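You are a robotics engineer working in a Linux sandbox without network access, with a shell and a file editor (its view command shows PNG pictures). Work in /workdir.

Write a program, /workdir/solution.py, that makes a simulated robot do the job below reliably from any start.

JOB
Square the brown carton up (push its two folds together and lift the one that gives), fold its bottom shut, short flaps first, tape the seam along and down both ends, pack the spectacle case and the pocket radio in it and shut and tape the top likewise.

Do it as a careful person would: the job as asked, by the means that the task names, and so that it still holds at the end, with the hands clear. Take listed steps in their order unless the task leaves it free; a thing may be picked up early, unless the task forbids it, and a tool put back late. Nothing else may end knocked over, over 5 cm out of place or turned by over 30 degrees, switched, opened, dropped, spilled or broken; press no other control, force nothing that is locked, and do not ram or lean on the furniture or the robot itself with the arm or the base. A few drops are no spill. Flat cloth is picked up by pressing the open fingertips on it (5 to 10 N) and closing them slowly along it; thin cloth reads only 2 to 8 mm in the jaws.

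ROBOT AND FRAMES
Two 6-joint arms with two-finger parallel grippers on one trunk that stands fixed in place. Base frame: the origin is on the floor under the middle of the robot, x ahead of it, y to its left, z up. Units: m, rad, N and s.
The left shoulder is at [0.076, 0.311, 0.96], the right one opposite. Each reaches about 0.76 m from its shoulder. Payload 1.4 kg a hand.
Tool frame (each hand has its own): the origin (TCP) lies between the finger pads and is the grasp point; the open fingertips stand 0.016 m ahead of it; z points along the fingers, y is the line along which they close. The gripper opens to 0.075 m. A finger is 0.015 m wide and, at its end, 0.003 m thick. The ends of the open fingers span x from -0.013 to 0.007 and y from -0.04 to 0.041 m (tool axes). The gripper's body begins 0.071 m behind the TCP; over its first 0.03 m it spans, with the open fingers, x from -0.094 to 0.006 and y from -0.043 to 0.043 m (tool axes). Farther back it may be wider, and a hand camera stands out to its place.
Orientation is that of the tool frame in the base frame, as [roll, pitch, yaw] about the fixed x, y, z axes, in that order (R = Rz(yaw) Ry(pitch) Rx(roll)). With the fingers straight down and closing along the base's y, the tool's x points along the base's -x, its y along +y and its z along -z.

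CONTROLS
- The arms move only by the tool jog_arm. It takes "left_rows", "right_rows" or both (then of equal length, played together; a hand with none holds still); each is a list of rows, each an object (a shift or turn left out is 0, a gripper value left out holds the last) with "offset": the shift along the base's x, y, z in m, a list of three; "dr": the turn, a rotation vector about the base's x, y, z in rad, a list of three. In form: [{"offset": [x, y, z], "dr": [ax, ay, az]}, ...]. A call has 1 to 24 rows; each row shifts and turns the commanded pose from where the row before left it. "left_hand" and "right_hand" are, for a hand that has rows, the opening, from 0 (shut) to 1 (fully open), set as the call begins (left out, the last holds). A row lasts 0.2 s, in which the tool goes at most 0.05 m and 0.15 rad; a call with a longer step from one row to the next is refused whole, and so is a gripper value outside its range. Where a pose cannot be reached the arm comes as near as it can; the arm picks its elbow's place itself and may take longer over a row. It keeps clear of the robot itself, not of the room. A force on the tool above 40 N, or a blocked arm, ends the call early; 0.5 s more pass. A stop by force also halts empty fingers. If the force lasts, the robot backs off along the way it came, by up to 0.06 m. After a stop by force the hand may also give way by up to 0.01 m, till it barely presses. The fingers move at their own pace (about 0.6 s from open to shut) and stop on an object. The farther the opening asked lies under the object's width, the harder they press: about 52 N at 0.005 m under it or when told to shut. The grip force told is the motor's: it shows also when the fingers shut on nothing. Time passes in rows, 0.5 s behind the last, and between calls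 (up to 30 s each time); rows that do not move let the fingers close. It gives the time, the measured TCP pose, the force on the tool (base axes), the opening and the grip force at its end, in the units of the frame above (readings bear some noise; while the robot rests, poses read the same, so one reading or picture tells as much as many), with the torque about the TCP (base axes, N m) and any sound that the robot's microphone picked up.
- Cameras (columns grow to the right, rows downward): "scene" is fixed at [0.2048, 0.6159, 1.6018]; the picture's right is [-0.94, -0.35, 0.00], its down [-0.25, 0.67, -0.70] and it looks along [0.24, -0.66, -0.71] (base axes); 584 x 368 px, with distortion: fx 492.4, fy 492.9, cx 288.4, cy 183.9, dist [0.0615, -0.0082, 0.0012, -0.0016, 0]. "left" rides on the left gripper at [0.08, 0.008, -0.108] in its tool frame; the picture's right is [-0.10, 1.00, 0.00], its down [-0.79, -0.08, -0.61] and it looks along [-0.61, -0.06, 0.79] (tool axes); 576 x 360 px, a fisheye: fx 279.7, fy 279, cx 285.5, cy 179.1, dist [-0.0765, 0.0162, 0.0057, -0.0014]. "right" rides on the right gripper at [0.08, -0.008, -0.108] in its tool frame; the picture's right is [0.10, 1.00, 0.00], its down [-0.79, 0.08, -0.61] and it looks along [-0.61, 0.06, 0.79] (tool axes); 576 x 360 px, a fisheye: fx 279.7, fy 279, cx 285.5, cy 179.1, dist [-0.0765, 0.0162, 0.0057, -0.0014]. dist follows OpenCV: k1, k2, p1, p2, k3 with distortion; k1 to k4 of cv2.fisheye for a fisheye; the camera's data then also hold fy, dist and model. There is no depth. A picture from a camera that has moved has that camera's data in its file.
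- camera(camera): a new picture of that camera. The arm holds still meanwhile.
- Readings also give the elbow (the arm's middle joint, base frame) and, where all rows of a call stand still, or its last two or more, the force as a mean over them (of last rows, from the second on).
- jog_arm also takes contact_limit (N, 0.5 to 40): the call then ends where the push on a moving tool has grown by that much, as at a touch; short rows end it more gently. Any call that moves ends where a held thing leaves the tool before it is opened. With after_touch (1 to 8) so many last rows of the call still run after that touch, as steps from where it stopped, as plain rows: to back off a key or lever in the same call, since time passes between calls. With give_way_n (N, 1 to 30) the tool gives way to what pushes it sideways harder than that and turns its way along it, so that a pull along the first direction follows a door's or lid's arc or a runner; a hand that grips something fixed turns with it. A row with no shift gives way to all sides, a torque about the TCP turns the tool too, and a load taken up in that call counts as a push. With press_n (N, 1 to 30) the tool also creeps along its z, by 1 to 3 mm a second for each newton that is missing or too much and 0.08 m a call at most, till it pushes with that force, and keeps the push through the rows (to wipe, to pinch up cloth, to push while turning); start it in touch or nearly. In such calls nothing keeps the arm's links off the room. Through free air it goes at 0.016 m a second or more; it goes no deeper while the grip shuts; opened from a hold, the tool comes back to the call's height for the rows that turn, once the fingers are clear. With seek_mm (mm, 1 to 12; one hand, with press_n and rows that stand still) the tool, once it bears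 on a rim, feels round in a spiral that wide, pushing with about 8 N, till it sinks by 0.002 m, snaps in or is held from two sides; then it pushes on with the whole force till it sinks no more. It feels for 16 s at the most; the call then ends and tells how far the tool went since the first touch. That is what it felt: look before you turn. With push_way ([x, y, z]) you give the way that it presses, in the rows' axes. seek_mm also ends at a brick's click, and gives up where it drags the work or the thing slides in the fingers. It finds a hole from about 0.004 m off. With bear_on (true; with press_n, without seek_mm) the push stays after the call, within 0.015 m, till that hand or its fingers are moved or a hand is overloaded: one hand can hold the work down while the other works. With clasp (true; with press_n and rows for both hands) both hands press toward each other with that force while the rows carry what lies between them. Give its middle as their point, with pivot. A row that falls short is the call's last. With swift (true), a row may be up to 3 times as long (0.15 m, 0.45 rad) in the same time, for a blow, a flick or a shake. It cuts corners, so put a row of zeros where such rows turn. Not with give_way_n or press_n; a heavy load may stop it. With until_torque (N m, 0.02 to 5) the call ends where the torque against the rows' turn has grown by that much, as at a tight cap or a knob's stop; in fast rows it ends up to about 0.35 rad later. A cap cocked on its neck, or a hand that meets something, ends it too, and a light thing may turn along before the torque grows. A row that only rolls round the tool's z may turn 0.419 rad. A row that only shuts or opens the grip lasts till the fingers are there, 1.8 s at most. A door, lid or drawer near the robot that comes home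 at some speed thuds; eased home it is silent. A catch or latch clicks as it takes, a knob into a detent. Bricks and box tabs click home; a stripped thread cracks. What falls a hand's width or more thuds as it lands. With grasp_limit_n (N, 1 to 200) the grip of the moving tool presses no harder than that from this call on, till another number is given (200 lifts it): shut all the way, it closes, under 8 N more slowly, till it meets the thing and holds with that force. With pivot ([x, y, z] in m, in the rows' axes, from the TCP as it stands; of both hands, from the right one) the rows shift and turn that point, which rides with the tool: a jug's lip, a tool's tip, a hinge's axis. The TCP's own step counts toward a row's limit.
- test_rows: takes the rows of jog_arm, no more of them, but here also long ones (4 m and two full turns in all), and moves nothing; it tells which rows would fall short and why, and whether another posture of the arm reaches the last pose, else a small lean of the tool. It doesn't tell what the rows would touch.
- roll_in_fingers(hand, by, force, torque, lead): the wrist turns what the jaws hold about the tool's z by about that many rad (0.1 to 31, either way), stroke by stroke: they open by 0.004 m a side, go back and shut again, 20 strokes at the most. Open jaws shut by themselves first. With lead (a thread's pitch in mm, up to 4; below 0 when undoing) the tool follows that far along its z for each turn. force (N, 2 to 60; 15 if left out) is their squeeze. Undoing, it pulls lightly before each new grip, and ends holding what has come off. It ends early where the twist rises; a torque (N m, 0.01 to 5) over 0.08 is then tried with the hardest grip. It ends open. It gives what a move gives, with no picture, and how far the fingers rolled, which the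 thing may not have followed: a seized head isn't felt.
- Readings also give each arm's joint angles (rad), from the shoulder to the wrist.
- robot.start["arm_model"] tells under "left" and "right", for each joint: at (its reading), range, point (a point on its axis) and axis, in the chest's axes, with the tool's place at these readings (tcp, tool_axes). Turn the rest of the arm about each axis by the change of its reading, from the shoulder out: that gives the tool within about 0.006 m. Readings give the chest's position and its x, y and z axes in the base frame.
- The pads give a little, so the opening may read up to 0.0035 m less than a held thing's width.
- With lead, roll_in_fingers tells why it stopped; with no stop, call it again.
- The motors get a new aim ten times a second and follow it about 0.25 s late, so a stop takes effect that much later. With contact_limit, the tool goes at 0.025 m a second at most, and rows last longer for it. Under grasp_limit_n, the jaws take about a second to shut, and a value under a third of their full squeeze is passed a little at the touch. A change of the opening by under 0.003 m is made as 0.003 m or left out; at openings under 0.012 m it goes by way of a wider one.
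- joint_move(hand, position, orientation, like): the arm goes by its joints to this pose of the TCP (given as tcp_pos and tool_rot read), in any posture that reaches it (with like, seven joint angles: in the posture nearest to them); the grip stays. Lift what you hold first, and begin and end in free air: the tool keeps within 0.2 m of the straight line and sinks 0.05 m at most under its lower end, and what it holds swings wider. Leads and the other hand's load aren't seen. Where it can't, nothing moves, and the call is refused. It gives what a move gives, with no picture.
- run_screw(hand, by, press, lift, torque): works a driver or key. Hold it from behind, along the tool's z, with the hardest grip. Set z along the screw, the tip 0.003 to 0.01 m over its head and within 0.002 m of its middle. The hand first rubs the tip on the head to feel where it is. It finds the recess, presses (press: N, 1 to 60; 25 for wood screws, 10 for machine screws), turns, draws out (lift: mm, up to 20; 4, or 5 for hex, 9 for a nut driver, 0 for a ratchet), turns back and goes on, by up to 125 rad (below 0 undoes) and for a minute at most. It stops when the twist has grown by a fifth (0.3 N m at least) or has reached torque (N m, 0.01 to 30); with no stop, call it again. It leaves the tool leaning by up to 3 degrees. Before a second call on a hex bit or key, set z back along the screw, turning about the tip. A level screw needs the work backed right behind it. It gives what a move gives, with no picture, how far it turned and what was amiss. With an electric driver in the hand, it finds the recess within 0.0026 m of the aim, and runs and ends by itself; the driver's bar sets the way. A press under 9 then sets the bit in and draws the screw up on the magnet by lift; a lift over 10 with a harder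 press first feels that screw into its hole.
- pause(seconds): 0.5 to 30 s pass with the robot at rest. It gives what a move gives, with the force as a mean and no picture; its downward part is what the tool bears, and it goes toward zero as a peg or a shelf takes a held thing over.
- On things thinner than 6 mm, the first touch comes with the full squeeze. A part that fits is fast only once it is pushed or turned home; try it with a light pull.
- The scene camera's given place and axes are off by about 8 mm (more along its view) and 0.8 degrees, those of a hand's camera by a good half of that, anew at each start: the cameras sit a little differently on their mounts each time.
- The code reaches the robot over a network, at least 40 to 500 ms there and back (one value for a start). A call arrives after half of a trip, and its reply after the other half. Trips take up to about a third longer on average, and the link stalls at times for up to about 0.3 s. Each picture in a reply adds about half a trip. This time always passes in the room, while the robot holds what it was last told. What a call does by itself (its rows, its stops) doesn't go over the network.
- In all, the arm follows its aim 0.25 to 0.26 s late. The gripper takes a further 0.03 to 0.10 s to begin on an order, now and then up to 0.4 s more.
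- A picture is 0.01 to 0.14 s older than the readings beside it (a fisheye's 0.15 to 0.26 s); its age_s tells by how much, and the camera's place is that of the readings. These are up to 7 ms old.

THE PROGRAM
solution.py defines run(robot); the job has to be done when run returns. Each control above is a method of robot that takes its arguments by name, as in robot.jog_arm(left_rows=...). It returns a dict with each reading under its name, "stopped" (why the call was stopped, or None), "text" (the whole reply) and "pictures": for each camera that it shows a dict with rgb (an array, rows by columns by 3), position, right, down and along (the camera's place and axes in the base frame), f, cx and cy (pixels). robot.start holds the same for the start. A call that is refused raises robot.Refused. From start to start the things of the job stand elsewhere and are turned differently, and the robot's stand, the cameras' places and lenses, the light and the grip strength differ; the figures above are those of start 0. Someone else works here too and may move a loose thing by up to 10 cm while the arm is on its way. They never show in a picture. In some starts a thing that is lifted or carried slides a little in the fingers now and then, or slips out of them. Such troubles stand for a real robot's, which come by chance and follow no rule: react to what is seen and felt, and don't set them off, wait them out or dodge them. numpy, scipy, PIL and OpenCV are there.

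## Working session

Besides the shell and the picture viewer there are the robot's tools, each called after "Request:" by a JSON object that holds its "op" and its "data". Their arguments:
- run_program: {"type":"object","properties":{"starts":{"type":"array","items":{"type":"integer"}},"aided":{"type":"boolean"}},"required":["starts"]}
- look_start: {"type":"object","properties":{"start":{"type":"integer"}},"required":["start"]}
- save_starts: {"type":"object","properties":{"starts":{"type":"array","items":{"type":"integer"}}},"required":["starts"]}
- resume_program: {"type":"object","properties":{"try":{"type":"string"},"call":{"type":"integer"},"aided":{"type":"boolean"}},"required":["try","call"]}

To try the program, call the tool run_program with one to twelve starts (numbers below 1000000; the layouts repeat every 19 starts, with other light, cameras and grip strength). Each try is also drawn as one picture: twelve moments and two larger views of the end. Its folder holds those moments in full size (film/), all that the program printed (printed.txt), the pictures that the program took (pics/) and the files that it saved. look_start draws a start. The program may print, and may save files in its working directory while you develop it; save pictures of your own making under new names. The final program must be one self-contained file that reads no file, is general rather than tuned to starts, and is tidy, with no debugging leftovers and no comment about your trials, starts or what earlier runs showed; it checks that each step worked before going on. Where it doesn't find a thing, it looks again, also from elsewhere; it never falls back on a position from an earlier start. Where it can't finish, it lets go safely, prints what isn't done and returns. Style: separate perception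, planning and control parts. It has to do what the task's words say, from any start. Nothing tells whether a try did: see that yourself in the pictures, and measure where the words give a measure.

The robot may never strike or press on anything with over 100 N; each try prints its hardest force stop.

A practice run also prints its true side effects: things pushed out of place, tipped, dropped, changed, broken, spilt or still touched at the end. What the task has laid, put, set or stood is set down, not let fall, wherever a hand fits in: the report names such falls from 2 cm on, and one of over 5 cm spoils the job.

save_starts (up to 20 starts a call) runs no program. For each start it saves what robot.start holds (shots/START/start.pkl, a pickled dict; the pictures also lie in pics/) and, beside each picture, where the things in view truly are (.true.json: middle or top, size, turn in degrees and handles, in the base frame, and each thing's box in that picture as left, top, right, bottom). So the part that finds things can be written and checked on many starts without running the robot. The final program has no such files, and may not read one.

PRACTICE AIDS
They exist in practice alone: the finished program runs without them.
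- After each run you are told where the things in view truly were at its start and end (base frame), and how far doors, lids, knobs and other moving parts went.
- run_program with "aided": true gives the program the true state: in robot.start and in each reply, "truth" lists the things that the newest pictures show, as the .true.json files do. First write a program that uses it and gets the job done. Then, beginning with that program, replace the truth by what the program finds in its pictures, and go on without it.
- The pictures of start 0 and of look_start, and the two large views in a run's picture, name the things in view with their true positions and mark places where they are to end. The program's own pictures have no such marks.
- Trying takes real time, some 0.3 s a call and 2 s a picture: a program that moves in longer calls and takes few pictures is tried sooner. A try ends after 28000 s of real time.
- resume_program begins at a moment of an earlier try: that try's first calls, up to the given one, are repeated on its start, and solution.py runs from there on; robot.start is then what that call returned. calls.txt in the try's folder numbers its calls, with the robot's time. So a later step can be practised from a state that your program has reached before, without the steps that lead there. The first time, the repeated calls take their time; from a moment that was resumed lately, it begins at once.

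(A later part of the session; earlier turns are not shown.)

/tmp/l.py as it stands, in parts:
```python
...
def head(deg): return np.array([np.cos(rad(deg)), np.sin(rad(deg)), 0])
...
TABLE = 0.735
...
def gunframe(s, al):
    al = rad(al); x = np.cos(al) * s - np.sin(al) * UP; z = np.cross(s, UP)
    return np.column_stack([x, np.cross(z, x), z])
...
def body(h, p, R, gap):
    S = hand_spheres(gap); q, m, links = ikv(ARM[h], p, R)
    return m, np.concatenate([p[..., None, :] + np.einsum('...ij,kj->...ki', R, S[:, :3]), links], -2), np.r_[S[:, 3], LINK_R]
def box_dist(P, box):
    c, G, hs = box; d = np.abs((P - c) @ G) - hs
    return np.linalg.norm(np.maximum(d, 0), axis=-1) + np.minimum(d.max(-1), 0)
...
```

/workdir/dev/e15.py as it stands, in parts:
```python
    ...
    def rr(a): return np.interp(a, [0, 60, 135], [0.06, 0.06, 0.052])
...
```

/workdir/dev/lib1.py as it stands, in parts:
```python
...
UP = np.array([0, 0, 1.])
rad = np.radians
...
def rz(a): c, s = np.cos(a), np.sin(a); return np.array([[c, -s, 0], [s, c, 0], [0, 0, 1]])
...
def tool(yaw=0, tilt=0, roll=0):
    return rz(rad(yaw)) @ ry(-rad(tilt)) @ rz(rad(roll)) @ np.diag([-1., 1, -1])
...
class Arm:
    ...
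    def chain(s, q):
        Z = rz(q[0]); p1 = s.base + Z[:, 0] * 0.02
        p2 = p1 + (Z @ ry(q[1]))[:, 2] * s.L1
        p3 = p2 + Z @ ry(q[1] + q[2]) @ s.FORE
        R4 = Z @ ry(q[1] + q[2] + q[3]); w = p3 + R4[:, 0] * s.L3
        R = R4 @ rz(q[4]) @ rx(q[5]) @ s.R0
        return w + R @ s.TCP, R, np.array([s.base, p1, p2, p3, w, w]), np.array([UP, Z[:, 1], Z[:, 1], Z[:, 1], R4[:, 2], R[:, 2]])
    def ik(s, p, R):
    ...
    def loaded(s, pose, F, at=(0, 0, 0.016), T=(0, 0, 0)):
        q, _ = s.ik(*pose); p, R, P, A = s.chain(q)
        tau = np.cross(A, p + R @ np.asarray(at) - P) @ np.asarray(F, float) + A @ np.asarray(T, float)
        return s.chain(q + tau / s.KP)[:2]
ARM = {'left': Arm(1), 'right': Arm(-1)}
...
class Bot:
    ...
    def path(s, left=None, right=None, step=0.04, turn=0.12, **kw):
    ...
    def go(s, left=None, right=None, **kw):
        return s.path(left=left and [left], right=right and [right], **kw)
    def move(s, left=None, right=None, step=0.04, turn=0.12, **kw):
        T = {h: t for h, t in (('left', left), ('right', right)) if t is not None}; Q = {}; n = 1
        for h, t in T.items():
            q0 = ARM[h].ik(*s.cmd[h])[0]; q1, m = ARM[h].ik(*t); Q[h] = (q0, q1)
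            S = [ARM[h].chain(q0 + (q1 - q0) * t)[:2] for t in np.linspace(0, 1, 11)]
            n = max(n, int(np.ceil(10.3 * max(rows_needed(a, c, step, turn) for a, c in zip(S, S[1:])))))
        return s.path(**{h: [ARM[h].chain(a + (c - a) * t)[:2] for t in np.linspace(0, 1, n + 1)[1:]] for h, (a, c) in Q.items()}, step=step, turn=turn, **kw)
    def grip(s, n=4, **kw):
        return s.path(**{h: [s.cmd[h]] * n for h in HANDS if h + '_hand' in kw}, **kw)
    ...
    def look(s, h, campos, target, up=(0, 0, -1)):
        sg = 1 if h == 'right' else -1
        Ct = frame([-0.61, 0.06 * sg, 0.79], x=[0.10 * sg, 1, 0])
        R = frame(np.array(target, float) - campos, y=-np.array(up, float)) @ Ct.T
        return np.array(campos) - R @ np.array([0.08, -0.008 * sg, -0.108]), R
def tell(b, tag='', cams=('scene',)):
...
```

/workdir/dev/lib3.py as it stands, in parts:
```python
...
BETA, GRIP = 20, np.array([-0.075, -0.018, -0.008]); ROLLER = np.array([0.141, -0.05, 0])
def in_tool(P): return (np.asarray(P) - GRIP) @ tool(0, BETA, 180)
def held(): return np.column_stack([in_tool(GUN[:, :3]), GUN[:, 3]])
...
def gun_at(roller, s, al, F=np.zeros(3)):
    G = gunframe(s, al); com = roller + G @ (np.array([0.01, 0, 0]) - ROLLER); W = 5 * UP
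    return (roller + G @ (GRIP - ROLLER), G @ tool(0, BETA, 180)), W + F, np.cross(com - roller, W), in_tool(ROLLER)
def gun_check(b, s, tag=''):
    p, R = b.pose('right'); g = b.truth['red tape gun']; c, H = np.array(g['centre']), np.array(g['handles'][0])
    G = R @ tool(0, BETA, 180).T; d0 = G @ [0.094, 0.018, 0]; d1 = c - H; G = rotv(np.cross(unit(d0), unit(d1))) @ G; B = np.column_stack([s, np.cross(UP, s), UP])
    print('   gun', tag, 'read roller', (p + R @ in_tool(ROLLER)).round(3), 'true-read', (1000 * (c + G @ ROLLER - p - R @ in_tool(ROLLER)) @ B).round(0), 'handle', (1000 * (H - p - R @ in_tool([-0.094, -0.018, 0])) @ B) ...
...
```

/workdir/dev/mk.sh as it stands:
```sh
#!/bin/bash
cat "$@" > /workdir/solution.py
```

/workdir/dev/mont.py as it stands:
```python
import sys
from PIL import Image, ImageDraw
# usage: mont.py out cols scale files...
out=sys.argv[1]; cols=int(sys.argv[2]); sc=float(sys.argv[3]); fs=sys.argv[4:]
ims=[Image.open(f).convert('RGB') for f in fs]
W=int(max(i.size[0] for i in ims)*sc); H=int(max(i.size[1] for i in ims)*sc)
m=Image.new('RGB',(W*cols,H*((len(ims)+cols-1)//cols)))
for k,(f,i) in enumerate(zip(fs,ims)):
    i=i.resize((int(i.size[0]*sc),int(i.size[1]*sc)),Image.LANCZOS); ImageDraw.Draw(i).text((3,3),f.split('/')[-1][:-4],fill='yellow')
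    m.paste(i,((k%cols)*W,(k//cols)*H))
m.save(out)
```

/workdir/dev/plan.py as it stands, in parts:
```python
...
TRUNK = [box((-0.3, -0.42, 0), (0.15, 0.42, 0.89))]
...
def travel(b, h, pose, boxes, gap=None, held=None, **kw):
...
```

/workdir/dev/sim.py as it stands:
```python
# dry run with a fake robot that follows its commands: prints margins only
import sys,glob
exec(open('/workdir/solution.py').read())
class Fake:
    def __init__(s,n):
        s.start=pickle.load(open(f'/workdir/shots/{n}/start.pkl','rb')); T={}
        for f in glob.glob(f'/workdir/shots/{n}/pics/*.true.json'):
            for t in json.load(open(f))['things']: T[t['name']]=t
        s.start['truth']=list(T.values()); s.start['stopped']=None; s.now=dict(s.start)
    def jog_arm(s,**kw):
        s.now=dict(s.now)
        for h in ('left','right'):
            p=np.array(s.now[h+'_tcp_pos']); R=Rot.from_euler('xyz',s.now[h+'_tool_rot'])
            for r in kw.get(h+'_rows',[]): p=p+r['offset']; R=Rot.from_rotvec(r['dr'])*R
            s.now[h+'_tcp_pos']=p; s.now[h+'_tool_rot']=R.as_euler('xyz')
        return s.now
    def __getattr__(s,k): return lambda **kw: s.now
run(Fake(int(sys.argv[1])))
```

View /workdir/pics/m.png

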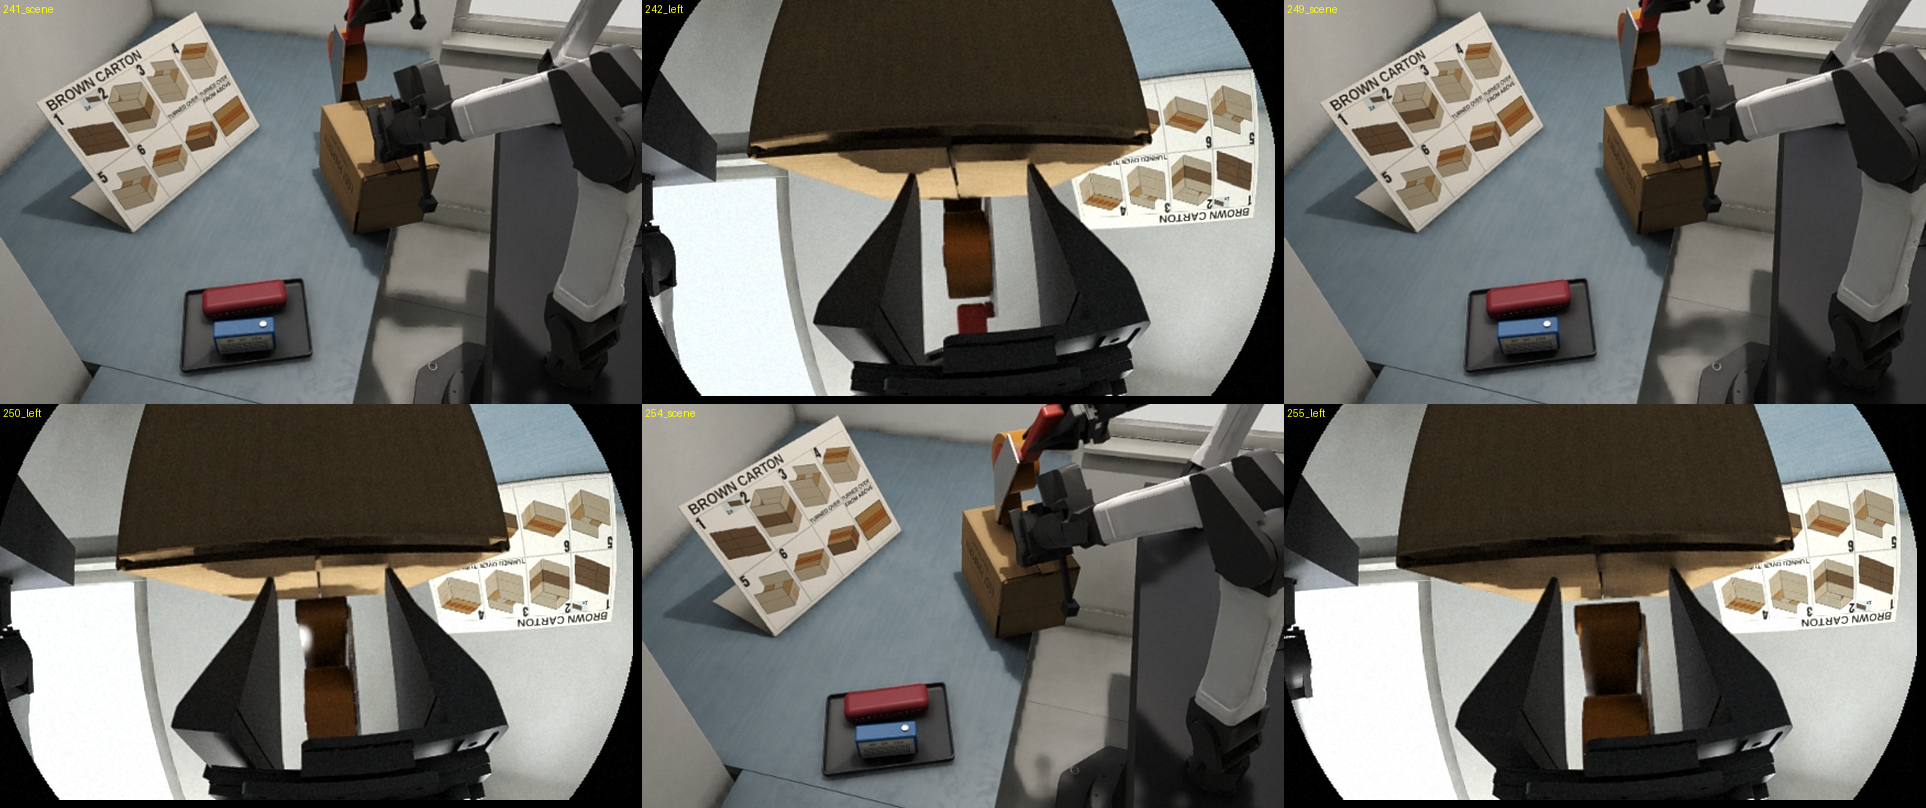

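```bash
cd /workdir/dev; cat >> lib3.py <<'E'
def seam(top, s, t, low=0.045, r=0.012, L=0.1133):
    """roller centre and outward normal at arc length t from the start"""
    q = np.pi / 2 * r; a = rad(np.interp(t, [low, low + q, low + q + 2 * L, low + 2 * q + 2 * L], [0, 90, 90, 180])); n = np.cos(a) * s + np.sin(a) * UP
    return top + s * (L - np.clip(t - low - q, 0, 2 * L)) + UP * (min(t - low, 0) - max(t - low - 2 * q - 2 * L, 0)) + r * n, n
class Gun:
    def __init__(s, b, u): s.b, s.u, s.bias, s.shift = b, u, np.zeros(6), np.zeros(3)
    def roller(s): p, R = s.b.pose('right'); return p + R @ in_tool(ROLLER)
    def step(s, pts, feel=None, left=None):
        """pts: (roller, alpha, force); along feel the place is taken from the reading"""
        A = ARM['right']; P = []
        for p, al, F in pts:
            pose, F, T, pt = gun_at(p + s.shift, s.u, al, F); P.append(A.chain(A.ik(*A.loaded(pose, F, pt, T))[0] + s.bias)[:2])
        ok = s.b.path(right=P, left=left, step=0.02); e = s.roller() - p - s.shift
        if feel is not None: pose = (pose[0] + feel * (e @ feel), pose[1]); s.shift = s.shift + feel * np.clip(e @ feel, -0.008, 0.008)
        s.bias = np.clip(s.bias + 0.7 * (A.ik(*pose)[0] - A.ik(*s.b.pose('right'))[0]), -np.array([4, 4, 4, 10, 10, 10]) / 100, np.array([4, 4, 4, 10, 10, 10]) / 100)
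        B = np.column_stack([s.u, np.cross(UP, s.u), UP])
        VERB and print('  al %.0f e' % al, (1000 * e @ B).round(0), 'shift', (1000 * s.shift @ B).round(0), 'F', ((s.b.last['right_force'] + 5 * UP) @ B).round(0), 'FL', (s.b.last['left_force'] @ B).round(0))
        return ok
E
cat > e19.py <<'E'
VERB = True
def run(robot):
    b = Bot(robot); tell(b)
    c, G = np.array([0.4095, -0.101, 0.860]), rz(rad(-56)); s = G[:, 0]; top = c + 0.049 * UP; g = Gun(b, s); O = np.zeros(3)
    P0 = seam(top, s, 0)[0]
    for k in range(3): g.step([(P0 + 0.025 * s, 80, O)] * 2)
    g.step([(P0 + 0.015 * s, 80, O), (P0 + 0.006 * s, 80, O)])
    for F in (3, 6, 6): g.step([(P0, 80, -F * s)] * 3, feel=s)
    tell(b, 'touch', ('scene', 'left')); gun_check(b, s)
    def roll(T, F, feel):
        for t0, t1 in zip(T, T[1:]):
            g.step([(seam(top, s, t)[0], np.interp(t, [0.04, 0.15], [80, 60]), -F * seam(top, s, t)[1]) for t in np.linspace(t0, t1, 5)[1:]], feel)
    roll([0, 0.015, 0.03, 0.04], 6, s); roll([0.04, 0.055, 0.07], 6, None); tell(b, 'edge', ('scene', 'left')); gun_check(b, s)
    roll([0.07, 0.08, 0.10, 0.12, 0.14], 6, UP); tell(b, 'top', ('scene', 'left')); gun_check(b, s)
    for z in (0.01, 0.02, 0.035): g.step([(seam(top, s, 0.14)[0] + z * UP, 62, O)] * 2)
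    tell(b, 'lift', ('scene', 'left'))
E
./mk.sh lib1.py lib2.py plan.py lib3.py e19.py; python sim.py 11 | grep -a -i -E "margin|error|route"
```

```text
(no output)
```

Request:
{"op": "resume_program", "data": {"try": "034_start11", "call": 192, "aided": true}}

```text
start 11: the program ran to its end; ended at 376 s after 28 calls; force stops 0; side effects: carton back bottom is still touched; carton front bottom is still touched; tape gun is still touched; picture: runs/036_start11/film.png
truly, at the start (base frame, m): brown carton middle [0.494, -0.051, 0.737], turned -87.0 degrees; spectacle case middle [0.577, 0.24, 0.757], turned 114.0 degrees; brown carton inside top [0.455, -0.053, 0.813], turned -87.0 degrees; pocket radio middle [0.546, 0.316, 0.77], turned -160.0 degrees; brown carton back bottom flap middle [0.418, -0.205, 0.746], turned to 0.0 degrees (shut 90.0, open 0.0); red tape gun middle [0.56, -0.484, 0.764], turned 4.0 degrees; brown carton back wall middle [0.502, -0.201, 0.746], turned to 178.0 degrees (shut 90.0, open 0.0); brown carton back top flap middle [0.586, -0.197, 0.746], turned to 0.0 degrees (shut 90.0, open 0.0)
truly, at the end (base frame, m): brown carton middle [0.328, -0.126, 0.855], turned -61.0 degrees; spectacle case middle [0.577, 0.24, 0.757], turned 114.0 degrees; pocket radio middle [0.546, 0.316, 0.77], turned -160.0 degrees; brown carton left bottom flap middle [0.358, -0.028, 0.897], turned to 90.8 degrees (shut 90.0, open 0.0); brown carton left wall middle [0.343, 0.006, 0.854], turned to 87.4 degrees (shut 90.0, open 0.0); brown carton front bottom flap middle [0.36, -0.107, 0.902], turned to 89.6 degrees (shut 90.0, open 0.0); brown carton back bottom flap middle [0.431, -0.075, 0.904], turned to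 90.3 degrees (shut 90.0, open 0.0); red tape gun middle [0.402, -0.087, 1.115], turned -53.0 degrees; brown carton back wall middle [0.466, -0.057, 0.859], turned to 92.6 degrees (shut 90.0, open 0.0); brown carton left top flap middle [0.345, 0.006, 0.775], turned to -0.8 degrees (shut 90.0, open 0.0); brown carton back top flap middle [0.467, -0.059, 0.775], turned to 1.5 degrees (shut 90.0, open 0.0); brown carton front top flap middle [0.331, -0.127, 0.772], turned to 0.2 degrees (shut 90.0, open 0.0); lost property tray middle [0.562, 0.277, 0.742], turned 112.0 degrees
truly, parts that move: brown carton back bottom flap turns from 90 (shut) to 0 (open) degrees: 0 at the start, 0 to 90.3 on the way, 90.3 at the end; brown carton back wall turns from 90 (shut) to 0 (open) degrees: 178 at the start, 92.6 to 178 on the way, 92.6 at the end; brown carton back top flap turns from 90 (shut) to 0 (open) degrees: 0 at the start, 0 to 1.7 on the way, 1.5 at the end; brown carton left bottom flap turns from 90 (shut) to 0 (open) degrees: 90.9 at the start, 90.8 to 90.9 on the way, 90.8 at the end; brown carton left wall turns from 90 (shut) to 0 (open) degrees: 87.4 at the start, 87.4 to 87.4 on the way, 87.4 at the end; brown carton front bottom flap turns from 90 (shut) to 0 (open) degrees: 88.9 at the start, 87.3 to 89.6 on the way, 89.6 at the end; brown carton left top flap turns from 90 (shut) to 0 (open) degrees: 1.2 at the start, -0.8 to 14.3 on the way, -0.8 at the end; brown carton right bottom flap turns from 90 (shut) to 0 (open) degrees: 90 at the start, 90 to 90 on the way, 90 at the end
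0.344, -0.141, 0.856] yaw=-56.0 tilt=88 lbf=91 lw=87 fbf=89 kbf=90 rbf=90 F [-1.0, -0.5, 14.3] [0.6, -0.4, -3.6]
  al 80 e [25. 37. 38.] shift [0. 0. 0.] F [-0.  1. -0.] FL [-1. -1. 14.]
  al 80 e [11. 16. 21.] shift [0. 0. 0.] F [-1.  1.  0.] FL [-1. -1. 14.]
  al 80 e [ 5.  7. 11.] shift [0. 0. 0.] F [0. 2. 0.] FL [-0. -1. 13.]
  al 80 e [4. 3. 3.] shift [0. 0. 0.] F [1. 1. 2.] FL [-1. -1. 13.]
  al 80 e [-3.  1.  3.] shift [-3. -0.  0.] F [4. 0. 1.] FL [-1. -1. 12.]
SOUND heard rip
  al 80 e [-14.  -2.   2.] shift [-11.  -0.   0.] F [ 5. -0.  2.] FL [-0. -1. 14.]
  al 80 e [-8. -2.  2.] shift [-19.   0.   0.] F [6. 1. 2.] FL [-1. -0. 14.]
[touch] t=354 c=[0.33, -0.13, 0.855] yaw=-58.0 tilt=87 lbf=91 kbf=90 fbf=88 lw=87 rbf=90 ltf=10 F [-1.1, 1.0, 13.9] [3.8, -4.4, -3.4]
   gun  read roller [ 0.468 -0.191  0.866] true-read [ 4. -4.  1.] handle [1. 0. 0.] -59.0 90
  al 80 e [-5. -7. -7.] shift [-24.  -0.   0.] F [ 5. -2. -0.] FL [-1. -0. 14.]
SOUND heard rip
  al 80 e [-3. -5. -5.] shift [-27.  -0.   0.] F [ 5. -3. -2.] FL [-0. -1. 14.]
  al 80 e [-2. -0.  2.] shift [-28.  -0.   0.] F [ 5. -1. -1.] FL [-3. -1. 14.]
SOUND heard rip
  al 77 e [  3. -22. -19.] shift [-28.  -0.   0.] F [6. 2. 4.] FL [-2. -1. 14.]
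  al 75 e [ 18. -21. -20.] shift [-28.  -0.   0.] F [4. 0. 2.] FL [-1.  0. 13.]
[edge] t=363 c=[0.318, -0.123, 0.852] yaw=-61.0 tilt=85 lbf=91 kbf=90 fbf=87 lw=87 rbf=90 ltf=14 ktf=2 F [-0.1, 0.8, 13.4] [2.5, -3.6, -2.6]
   gun  read roller [ 0.446 -0.194  0.901] true-read [ 3. -2.  2.] handle [-0. -1.  0.] -71.0 85
  al 73 e [ 27. -15.  -7.] shift [-28.  -0.  -7.] F [ 5. -1.  0.] FL [-2. -0. 15.]
SOUND heard rip
  al 69 e [38. -6. 10.] shift [-28.  -0.   1.] F [ 4. -1.  6.] FL [-0. -1. 13.]
SOUND heard snap
  al 65 e [-40.   6.  -4.] shift [-28.  -0.  -3.] F [ 0. -2. -0.] FL [-1. -0. 13.]
  al 62 e [-12.  11.  -1.] shift [-28.  -0.  -4.] F [1. 0. 3.] FL [-1. -1. 13.]
[top] t=370 c=[0.328, -0.126, 0.855] yaw=-61.0 tilt=89 lbf=91 lw=87 fbf=90 kbf=90 rbf=90 F [-1.3, 0.7, 12.7] [0.6, -0.7, -1.9]
   gun  read roller [ 0.416 -0.092  0.917] true-read [-1. -2.  1.] handle [-4. -1. -1.] -51.0 91
  al 62 e [ 2. 38. 41.] shift [-28.  -0.  -4.] F [ 1. -1.  0.] FL [-1. -2. 13.]
  al 62 e [10. 12. 16.] shift [-28.  -0.  -4.] F [ 0. -0.  0.] FL [-1. -0. 13.]
  al 62 e [ 9.  7. 15.] shift [-28.  -0.  -4.] F [ 1. -1. -0.] FL [-0. -0. 13.]
[lift] t=375 c=[0.328, -0.126, 0.855] yaw=-61.0 tilt=89 lbf=91 lw=87 fbf=90 kbf=90 rbf=90 F [-0.2, 0.1, 13.3] [-0.7, -1.3, -5.4]
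```

```bash
cd /workdir; python dev/mont.py pics/m.png 4 0.85 $(ls runs/036_start11/pics/*.png | tail -8); tail -1 runs/036_start11/calls.txt
```

```text
220 375.8 s camera
```

View /workdir/pics/m.png

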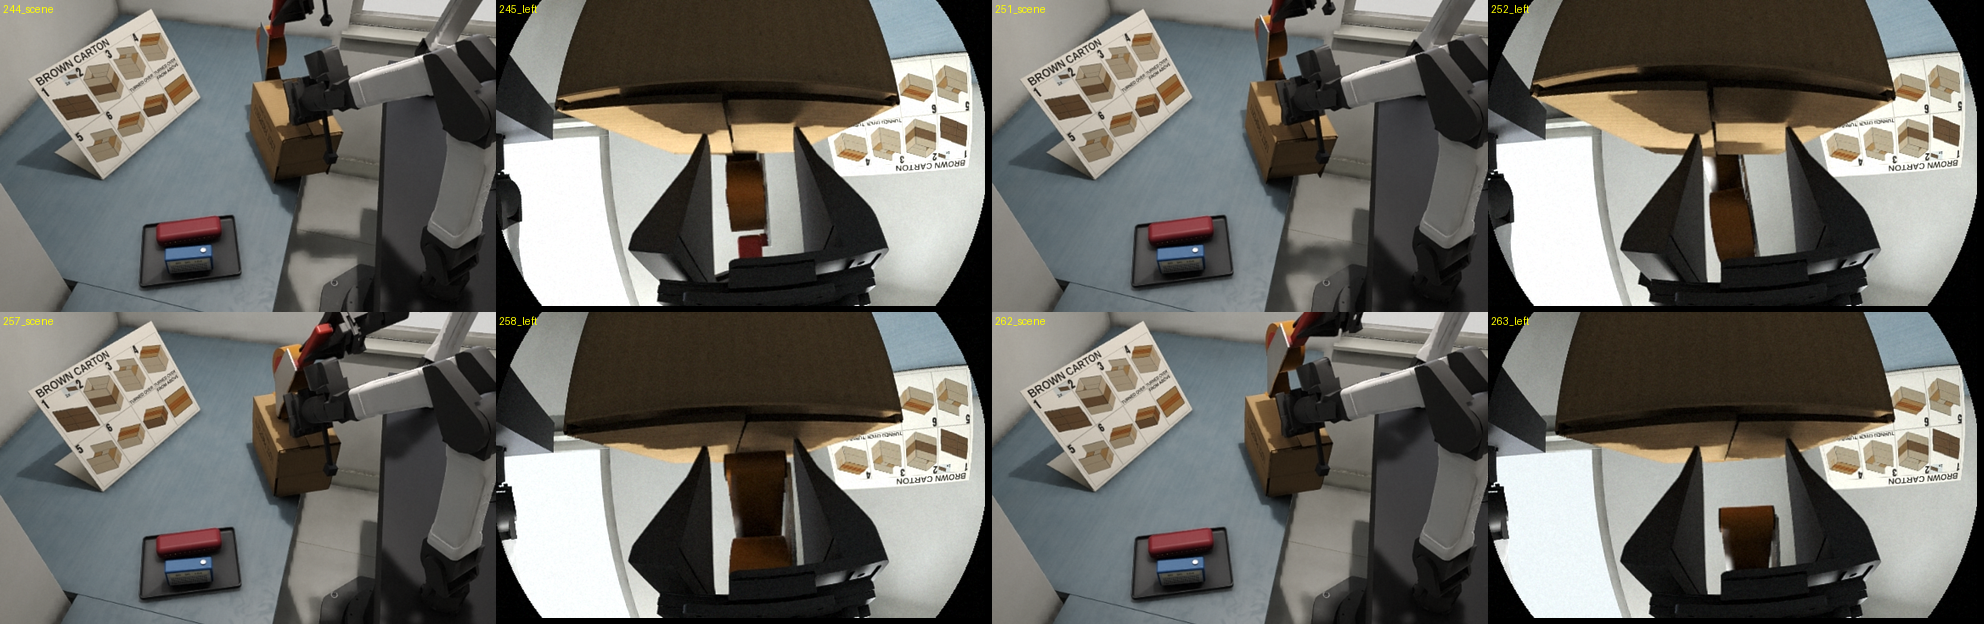

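```bash
cd /workdir/dev; cat > e20.py <<'E'
def run(robot):
    b = Bot(robot)
    c, G = np.array([0.397, -0.091, 0.858]), rz(rad(-61)); s = G[:, 0]; box_ = [(c, G, np.array([0.115, 0.08, 0.125]))]
    H = np.array([0.49, -0.51, 0.765]); R3 = rz(rad(70)) @ tool(0, BETA, 180)
    travel(b, 'right', (H + 0.1 * UP, R3), box_, held=held()); b.go(right=(H + 0.015 * UP, R3)); b.grip(right_hand=1); b.go(right=(H + 0.12 * UP, R3))
    for cp in ([0.44, -0.42, 0.93], [0.42, -0.34, 1.02]):
        b.move(right=b.look('right', np.array(cp), c + 0.11 * s + 0.06 * UP)); tell(b, '', ('right',))
    b.go(left=(b.cmd['left'][0] + 0.15 * UP, b.cmd['left'][1])); tell(b, '', ('scene', 'right', 'left'))
    print([k for k in b.truth])
E
./mk.sh lib1.py lib2.py plan.py lib3.py e20.py; python sim.py 11 | grep -a -i -E "margin|error|route"
```

```text
LOW MARGIN {'left': -0.46}
```

Request:
{"op": "resume_program", "data": {"try": "036_start11", "call": 220, "aided": true}}

```text
start 11: the program ran to its end; ended at 402 s after 14 calls; force stops 0; side effects: none; picture: runs/037_start11/film.png
truly, at the start (base frame, m): brown carton middle [0.494, -0.051, 0.737], turned -87.0 degrees; spectacle case middle [0.577, 0.24, 0.757], turned 114.0 degrees; brown carton inside top [0.455, -0.053, 0.813], turned -87.0 degrees; pocket radio middle [0.546, 0.316, 0.77], turned -160.0 degrees; brown carton back bottom flap middle [0.418, -0.205, 0.746], turned to 0.0 degrees (shut 90.0, open 0.0); red tape gun middle [0.56, -0.484, 0.764], turned 4.0 degrees; brown carton back wall middle [0.502, -0.201, 0.746], turned to 178.0 degrees (shut 90.0, open 0.0); brown carton back top flap middle [0.586, -0.197, 0.746], turned to 0.0 degrees (shut 90.0, open 0.0)
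truly, at the end (base frame, m): brown carton middle [0.33, -0.105, 0.856], turned -52.0 degrees; spectacle case middle [0.577, 0.24, 0.757], turned 114.0 degrees; brown carton inside top [0.39, -0.057, 0.896], turned -52.0 degrees; pocket radio middle [0.546, 0.316, 0.77], turned -160.0 degrees; brown carton left bottom flap middle [0.345, -0.003, 0.898], turned to 90.5 degrees (shut 90.0, open 0.0); brown carton right bottom flap middle [0.439, -0.116, 0.898], turned to 89.7 degrees (shut 90.0, open 0.0); brown carton right wall middle [0.462, -0.147, 0.856], turned to 87.5 degrees (shut 90.0, open 0.0); brown carton left wall middle [0.323, 0.028, 0.856], turned to 87.5 degrees (shut 90.0, open 0.0); brown carton front bottom flap middle [0.36, -0.081, 0.902], turned to 89.6 degrees (shut 90.0, open 0.0); brown carton back bottom flap middle [0.425, -0.038, 0.902], turned to 89.9 degrees (shut 90.0, open 0.0); brown carton back wall middle [0.455, -0.014, 0.856], turned to 92.5 degrees (shut 90.0, open 0.0); brown carton right top flap middle [0.462, -0.147, 0.777], turned to -0.0 degrees (shut 90.0, open 0.0); brown carton left top flap middle [0.324, 0.028, 0.777], turned to 1.4 degrees (shut 90.0, open 0.0); brown carton front top flap middle [0.33, -0.104, 0.773], turned to 0.5 degrees (shut 90.0, open 0.0); brown carton back top flap middle [0.454, -0.015, 0.773], turned to 1.2 degrees (shut 90.0, open 0.0); red tape gun middle [0.501, -0.441, 0.764], turned 73.0 degrees
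truly, parts that move: brown carton back bottom flap turns from 90 (shut) to 0 (open) degrees: 0 at the start, 0 to 90.3 on the way, 89.9 at the end; brown carton back wall turns from 90 (shut) to 0 (open) degrees: 178 at the start, 92.5 to 178 on the way, 92.5 at the end; brown carton back top flap turns from 90 (shut) to 0 (open) degrees: 0 at the start, 0 to 1.7 on the way, 1.2 at the end; brown carton left bottom flap turns from 90 (shut) to 0 (open) degrees: 90.9 at the start, 90.5 to 90.9 on the way, 90.5 at the end; brown carton left wall turns from 90 (shut) to 0 (open) degrees: 87.4 at the start, 87.4 to 87.5 on the way, 87.5 at the end; brown carton front bottom flap turns from 90 (shut) to 0 (open) degrees: 88.9 at the start, 87.3 to 89.6 on the way, 89.6 at the end; brown carton left top flap turns from 90 (shut) to 0 (open) degrees: 1.2 at the start, -0.8 to 14.3 on the way, 1.4 at the end; brown carton right bottom flap turns from 90 (shut) to 0 (open) degrees: 90 at the start, 89.7 to 90 on the way, 89.7 at the end
STOP None far as the arm can: row 6 (row 6: joint 4 at its end (1 is at the shoulder); short by 0.012 m and 0.122 rad)']
[] t=397 c=[0.328, -0.126, 0.855] yaw=-61.0 tilt=89 lbf=91 kbf=90 lw=87 fbf=90 rbf=90 F [-0.3, -0.1, 13.6] [0.6, 0.0, -0.1]
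[] t=399 c=[0.328, -0.126, 0.855] yaw=-61.0 tilt=89 lbf=91 kbf=90 lw=87 fbf=90 rbf=90 F [-0.6, 0.5, 13.6] [-1.3, -0.8, -1.6]
[] t=401 c=[0.33, -0.105, 0.856] yaw=-52.0 tilt=90 lbf=90 rbf=90 lw=88 fbf=90 kbf=90 F [-0.5, 0.0, -2.0] [-0.5, 0.5, -0.8]
['brown carton', 'spectacle case', 'pocket radio', 'brown carton left bottom flap', 'brown carton left wall', 'brown carton front bottom flap', 'brown carton back bottom flap', 'red tape gun', 'brown carton back wall', 'brown carton right bottom flap', 'brown carton left top flap', 'brown carton back top flap', 'brown carton front top flap', 'brown carton right wall', 'brown carton right top flap', 'lost property tray', 'brown carton inside']
```

```bash
cd /workdir; python dev/mont.py pics/m.png 3 1.1 $(ls runs/037_start11/pics/*.png | tail -5)
```

```text
(no output)
```

View /workdir/pics/m.png

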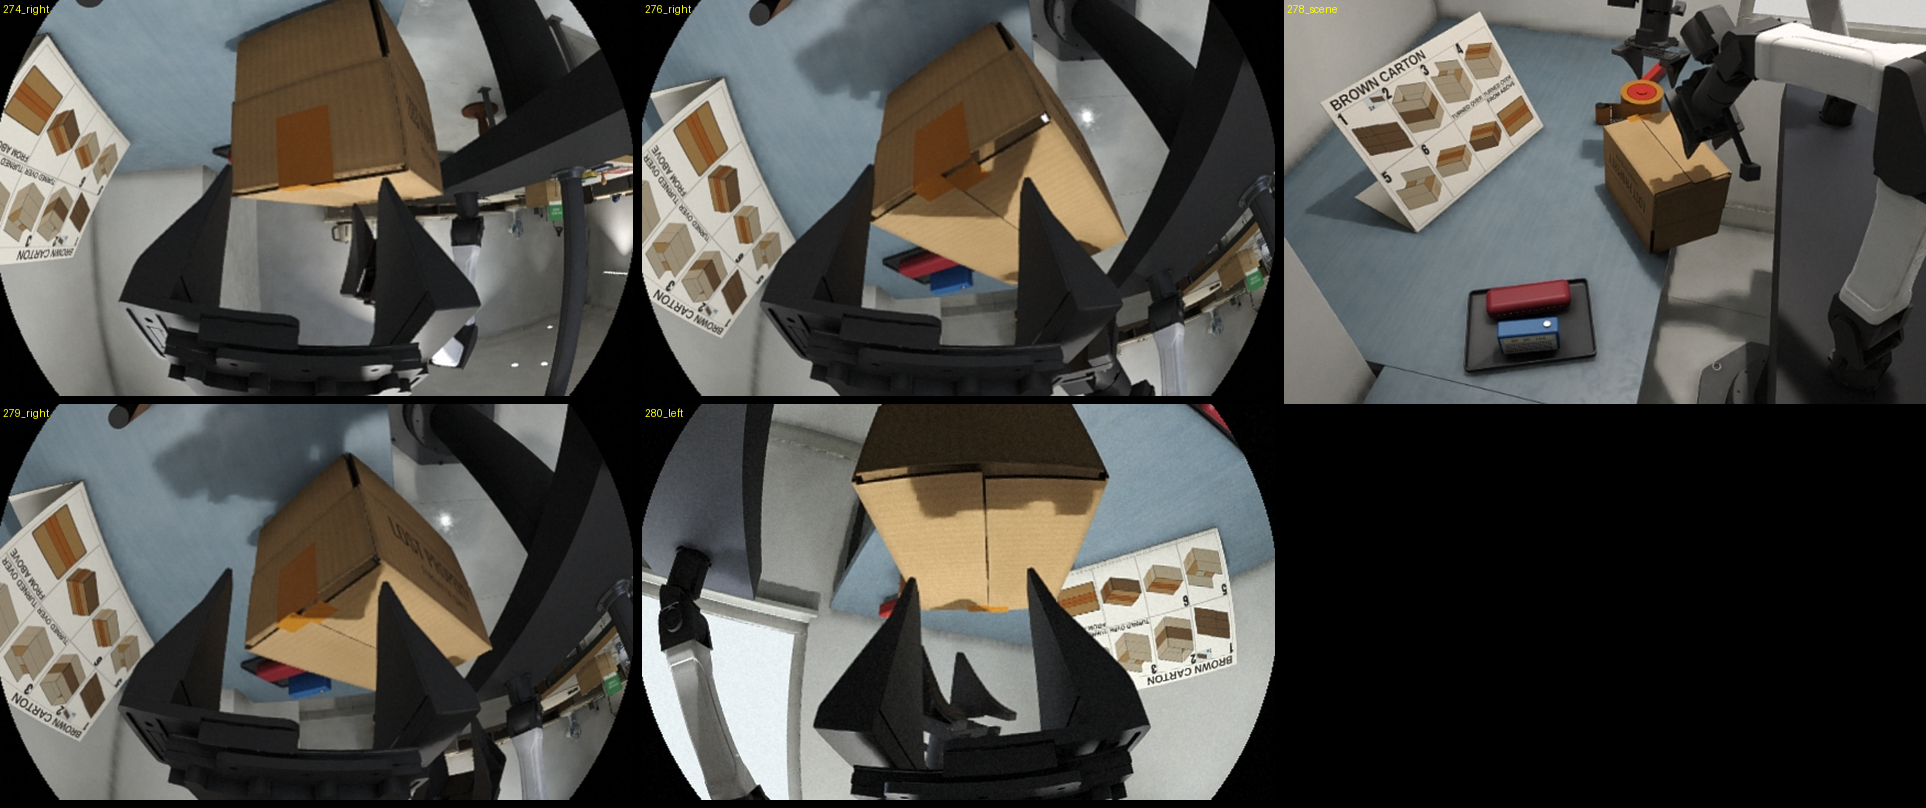

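```bash
cd /workdir
python - <<'E'
from PIL import Image
L=[('runs/003_start0/pics/026_left.png',(120,40,330,230)),('runs/003_start0/pics/021_left.png',(70,20,320,200)),('runs/003_start0/pics/024_left.png',(100,0,330,160)),('runs/003_start0/pics/027_scene.png',(260,120,380,220)),('runs/010_start11/pics/041_left.png',(20,220,190,360)),('runs/037_start11/pics/278_scene.png',(270,50,370,130)),('runs/002_start0/pics/004_right.png',(180,90,380,290)),('runs/003_start0/pics/009_right.png',(200,130,380,310))]
m=Image.new('RGB',(2000,1000))
import numpy as np
for k,(f,bx) in enumerate(L):
    i=Image.open(f).convert('RGB').crop(bx); s=500/max(i.size); i=i.resize((int(i.size[0]*s),int(i.size[1]*s)),Image.BICUBIC)
    i=Image.fromarray((255*(np.array(i)/255)**0.6).astype('uint8'))
    m.paste(i,(k%4*500,k//4*500))
m.save('pics/m.png')
E
```

```text
(no output)
```

View /workdir/pics/m.png

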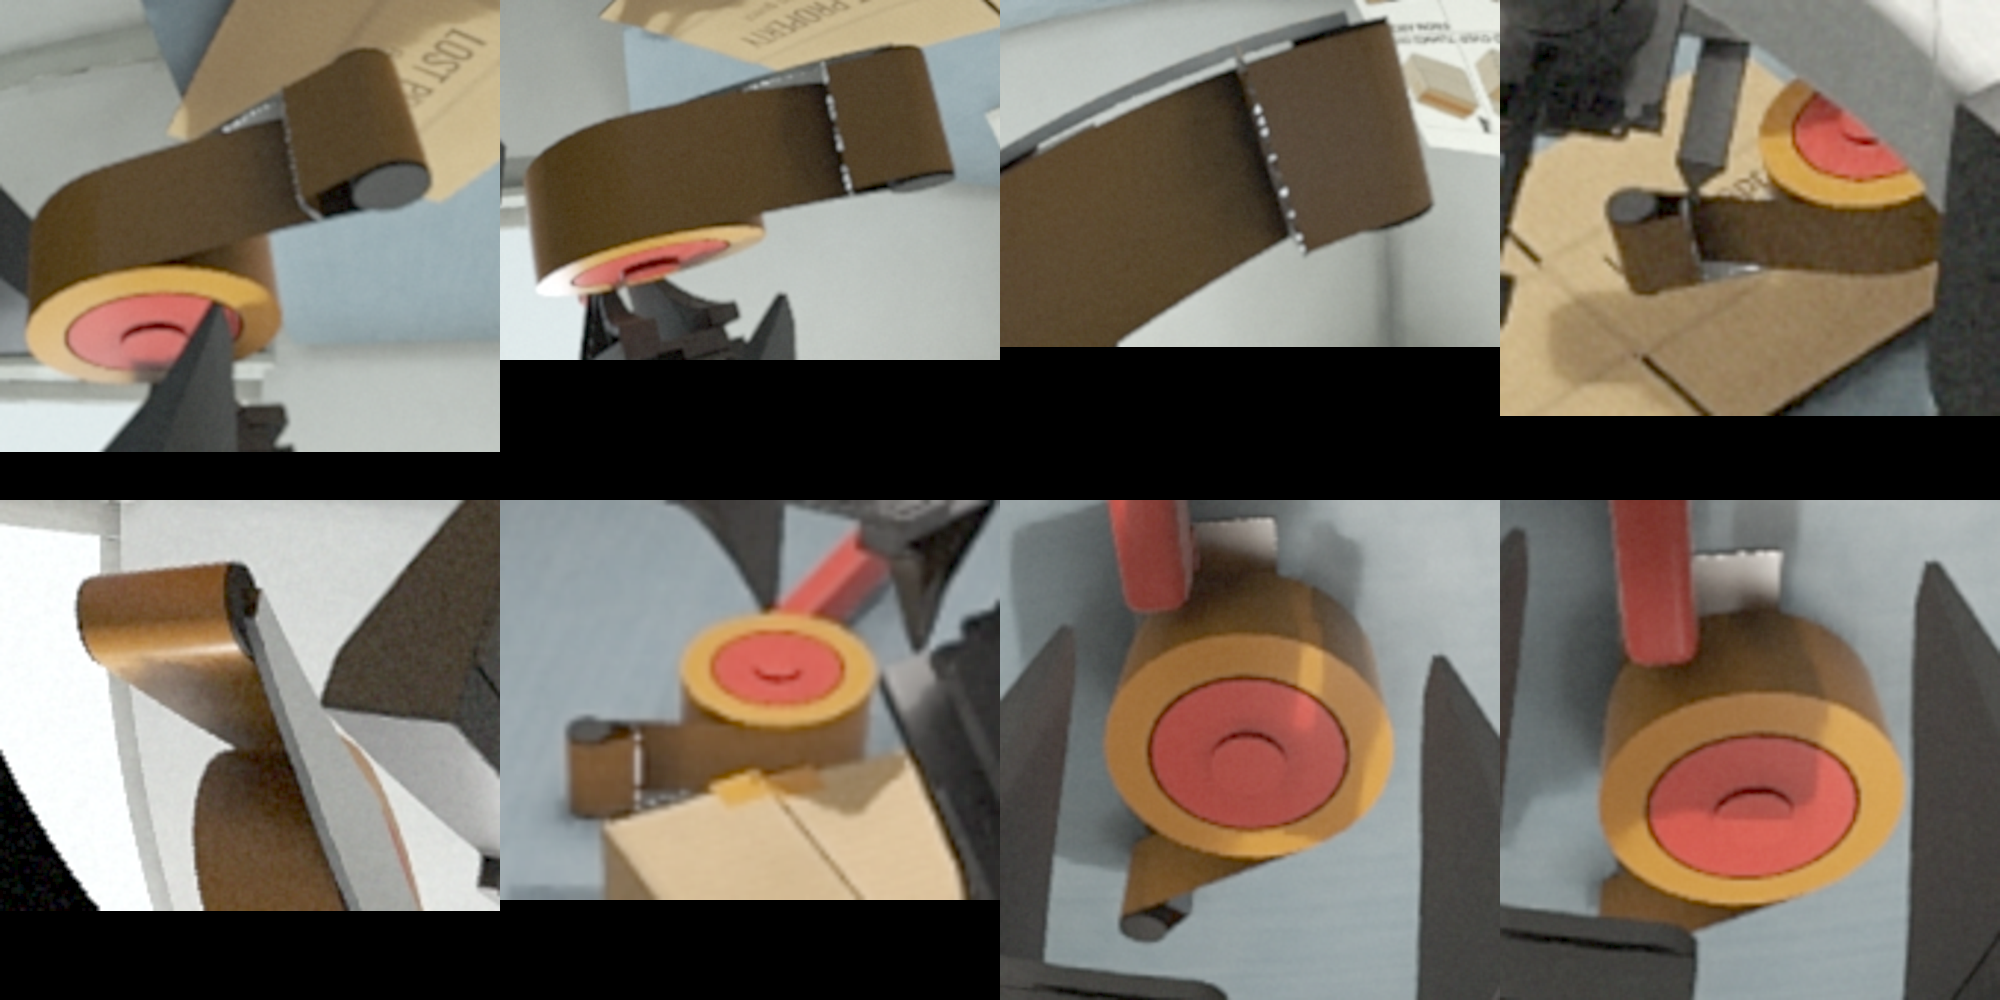

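```bash
cd /workdir/dev; cat lib1.py lib2.py plan.py lib3.py > /tmp/l.py; cat > /tmp/t.py <<'E'
exec(open('/tmp/l.py').read())
def poses(top,s,beta,gx,keys,rev=180):
    P=[];R=[]
    for t,al in keys:
        G=gunframe(s,al); p=seam(top,s,max(t,0))[0]-min(t,0)*s; P.append(p+G@(np.array([gx,-0.018,-0.008])-ROLLER)); R.append(G@tool(0,beta,rev))
    return np.array(P),np.array(R)
def ev(x,y,psi,beta,gx,keys,rev=180):
    out=9
    for z in (0.905,0.833):
        P,R=poses(np.array([x,y,z]),head(psi),beta,gx,keys,rev); m,X,rr=body('right',P,R,0.022)
        d=(np.minimum(box_dist(X[:,:-2],TRUNK[0]),X[:,:-2,2]-TABLE)-rr[:-2]).min(-1); out=min(out,m.min(),d.min()*15)
    return out
for name,keys in (('75-30-60',[(-0.03,75),(0,75),(0.06,60),(0.17,45),(0.29,30),(0.355,30),(0.355,60)]),('45-30-60',[(-0.03,45),(0,45),(0.06,45),(0.17,35),(0.29,30),(0.355,30),(0.355,60)])):
  for rev in (180,0):
    print(name,rev)
    for x in (0.42,0.46):
      for y in (-0.05,-0.15,-0.25):
        o=[]
        for psi in (0,-15,-30,-45,-60,-70,-80,-90):
            v=max((ev(x,y,psi,be,gx,keys,rev),be) for be in (0,10,20,30,45) for gx in (-0.075,))
            o.append('%d:%.2f(%d)'%(psi,*v))
        print('  ',x,y,*o)
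E
python /tmp/t.py
```

```text
75-30-60 180
   0.42 -0.05 0:-0.05(30) -15:0.15(45) -30:0.29(45) -45:0.09(45) -60:0.39(10) -70:0.35(10) -80:0.36(0) -90:-0.11(0)
   0.42 -0.15 0:-0.03(30) -15:0.24(45) -30:0.29(45) -45:0.29(45) -60:0.39(10) -70:0.39(10) -80:0.31(10) -90:0.22(10)
   0.42 -0.25 0:-0.86(30) -15:-0.02(45) -30:0.29(45) -45:0.29(45) -60:0.32(45) -70:0.39(10) -80:0.38(10) -90:0.30(10)
   0.46 -0.05 0:-0.20(20) -15:0.10(20) -30:0.15(45) -45:0.20(45) -60:0.53(10) -70:0.42(10) -80:0.25(0) -90:-0.25(0)
   0.46 -0.15 0:-0.40(45) -15:-0.04(30) -30:0.24(45) -45:0.37(45) -60:0.51(10) -70:0.48(10) -80:0.42(0) -90:0.36(0)
   0.46 -0.25 0:-0.84(30) -15:-0.19(45) -30:0.13(45) -45:0.37(45) -60:0.50(20) -70:0.44(10) -80:0.47(10) -90:0.37(10)
75-30-60 0
   0.42 -0.05 0:-0.26(45) -15:-0.48(30) -30:-0.62(20) -45:-0.71(10) -60:-0.78(10) -70:-0.82(0) -80:-0.82(0) -90:-0.82(0)
   0.42 -0.15 0:-0.28(20) -15:-0.37(30) -30:-0.54(20) -45:-0.62(10) -60:-0.71(10) -70:-0.76(10) -80:-0.81(10) -90:-0.82(0)
   0.42 -0.25 0:-0.53(30) -15:-0.69(20) -30:-0.43(30) -45:-0.57(20) -60:-0.62(10) -70:-0.67(10) -80:-0.73(10) -90:-0.78(10)
   0.46 -0.05 0:-0.22(45) -15:-0.41(30) -30:-0.57(20) -45:-0.70(20) -60:-0.78(10) -70:-0.82(0) -80:-0.82(0) -90:-0.82(0)
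   0.46 -0.15 0:-0.19(10) -15:-0.33(30) -30:-0.48(20) -45:-0.63(10) -60:-0.71(10) -70:-0.76(10) -80:-0.81(10) -90:-0.82(0)
   0.46 -0.25 0:-0.45(45) -15:-0.14(10) -30:-0.33(30) -45:-0.52(20) -60:-0.63(10) -70:-0.69(10) -80:-0.74(10) -90:-0.79(10)
45-30-60 180
   0.42 -0.05 0:0.20(45) -15:0.27(45) -30:0.29(45) -45:0.09(45) -60:0.39(10) -70:0.35(10) -80:0.26(0) -90:-0.11(0)
   0.42 -0.15 0:0.14(45) -15:0.27(45) -30:0.29(45) -45:0.29(45) -60:0.29(10) -70:0.32(10) -80:0.31(10) -90:0.22(10)
   0.42 -0.25 0:-0.86(30) -15:-0.02(45) -30:0.29(45) -45:0.29(45) -60:0.32(45) -70:0.30(20) -80:0.27(20) -90:0.25(10)
   0.46 -0.05 0:0.12(45) -15:0.29(45) -30:0.29(45) -45:0.20(45) -60:0.53(10) -70:0.42(10) -80:0.25(0) -90:-0.25(0)
   0.46 -0.15 0:-0.01(45) -15:0.23(45) -30:0.29(45) -45:0.37(45) -60:0.44(20) -70:0.46(10) -80:0.38(10) -90:0.28(10)
   0.46 -0.25 0:-0.84(30) -15:0.08(45) -30:0.29(45) -45:0.37(45) -60:0.40(20) -70:0.42(20) -80:0.35(10) -90:0.37(10)
45-30-60 0
   0.42 -0.05 0:-0.26(45) -15:-0.48(30) -30:-0.56(0) -45:-0.56(0) -60:-0.56(0) -70:-0.56(0) -80:-0.56(0) -90:-0.56(0)
   0.42 -0.15 0:-0.28(20) -15:-0.37(30) -30:-0.54(20) -45:-0.56(0) -60:-0.56(0) -70:-0.56(0) -80:-0.56(0) -90:-0.56(0)
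   0.42 -0.25 0:-0.51(20) -15:-0.69(20) -30:-0.43(30) -45:-0.57(20) -60:-0.56(0) -70:-0.56(0) -80:-0.56(0) -90:-0.56(0)
   0.46 -0.05 0:-0.17(45) -15:-0.41(30) -30:-0.55(10) -45:-0.56(0) -60:-0.56(0) -70:-0.56(0) -80:-0.56(0) -90:-0.56(0)
   0.46 -0.15 0:-0.12(10) -15:-0.33(30) -30:-0.48(20) -45:-0.56(0) -60:-0.56(0) -70:-0.56(0) -80:-0.56(0) -90:-0.56(0)
   0.46 -0.25 0:-0.42(45) -15:-0.14(10) -30:-0.33(30) -45:-0.52(20) -60:-0.56(0) -70:-0.56(0) -80:-0.56(0) -90:-0.56(0)
```

```bash
cd /workdir/dev; cat > e19.py <<'E'
VERB = True
def run(robot):
    b = Bot(robot); tell(b)
    c, G = np.array([0.4095, -0.101, 0.865]), rz(rad(-56)); s = G[:, 0]; top = c + 0.049 * UP; g = Gun(b, s); O = np.zeros(3)
    def P(u, z): return top + (0.1133 + u) * s + z * UP
    for k in range(4): g.step([(P(0.037, -0.045), 80 - 5 * k, O)] * 2)
    g.step([(P(0.027, -0.045), 65, O), (P(0.018, -0.045), 65, O)])
    for F in (2.5, 4): g.step([(P(0.012, -0.045), 65, -F * s)] * 3, feel=s)
    for z in (-0.03, -0.015, -0.003): g.step([(P(0.012, z), 65, -3.5 * s)] * 3, feel=s)
    tell(b, 'wall', ('scene',)); gun_check(b, s)
    g.step([(P(0.014, 0.01), 62, -1 * s), (P(0.014, 0.02), 58, O)]); g.step([(P(0.005, 0.025), 52, O), (P(-0.005, 0.022), 45, O)]); g.step([(P(-0.012, 0.016), 45, O)] * 2)
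    tell(b, 'over', ('scene', 'left'))
    for u in (-0.015, -0.03, -0.05, -0.07): g.step([(P(u, 0.012), 45, -4 * UP)] * 3, feel=UP)
    tell(b, 'top', ('scene', 'left'))
    for al in (55, 65, 75, 85, 95): g.step([(P(-0.07 - (al - 45) * 0.0003, 0.012), al, -4 * UP)] * 3, feel=UP)
    tell(b, 'tilt', ('scene', 'left'))
    for z in (0.02, 0.035, 0.05): g.step([(P(-0.085, z), 85, O)] * 2)
    tell(b, 'lift', ('scene', 'left'))
E
./mk.sh lib1.py lib2.py plan.py lib3.py e19.py; python sim.py 11 | grep -a -i -E "margin|error|route"
```

```text
(no output)
```

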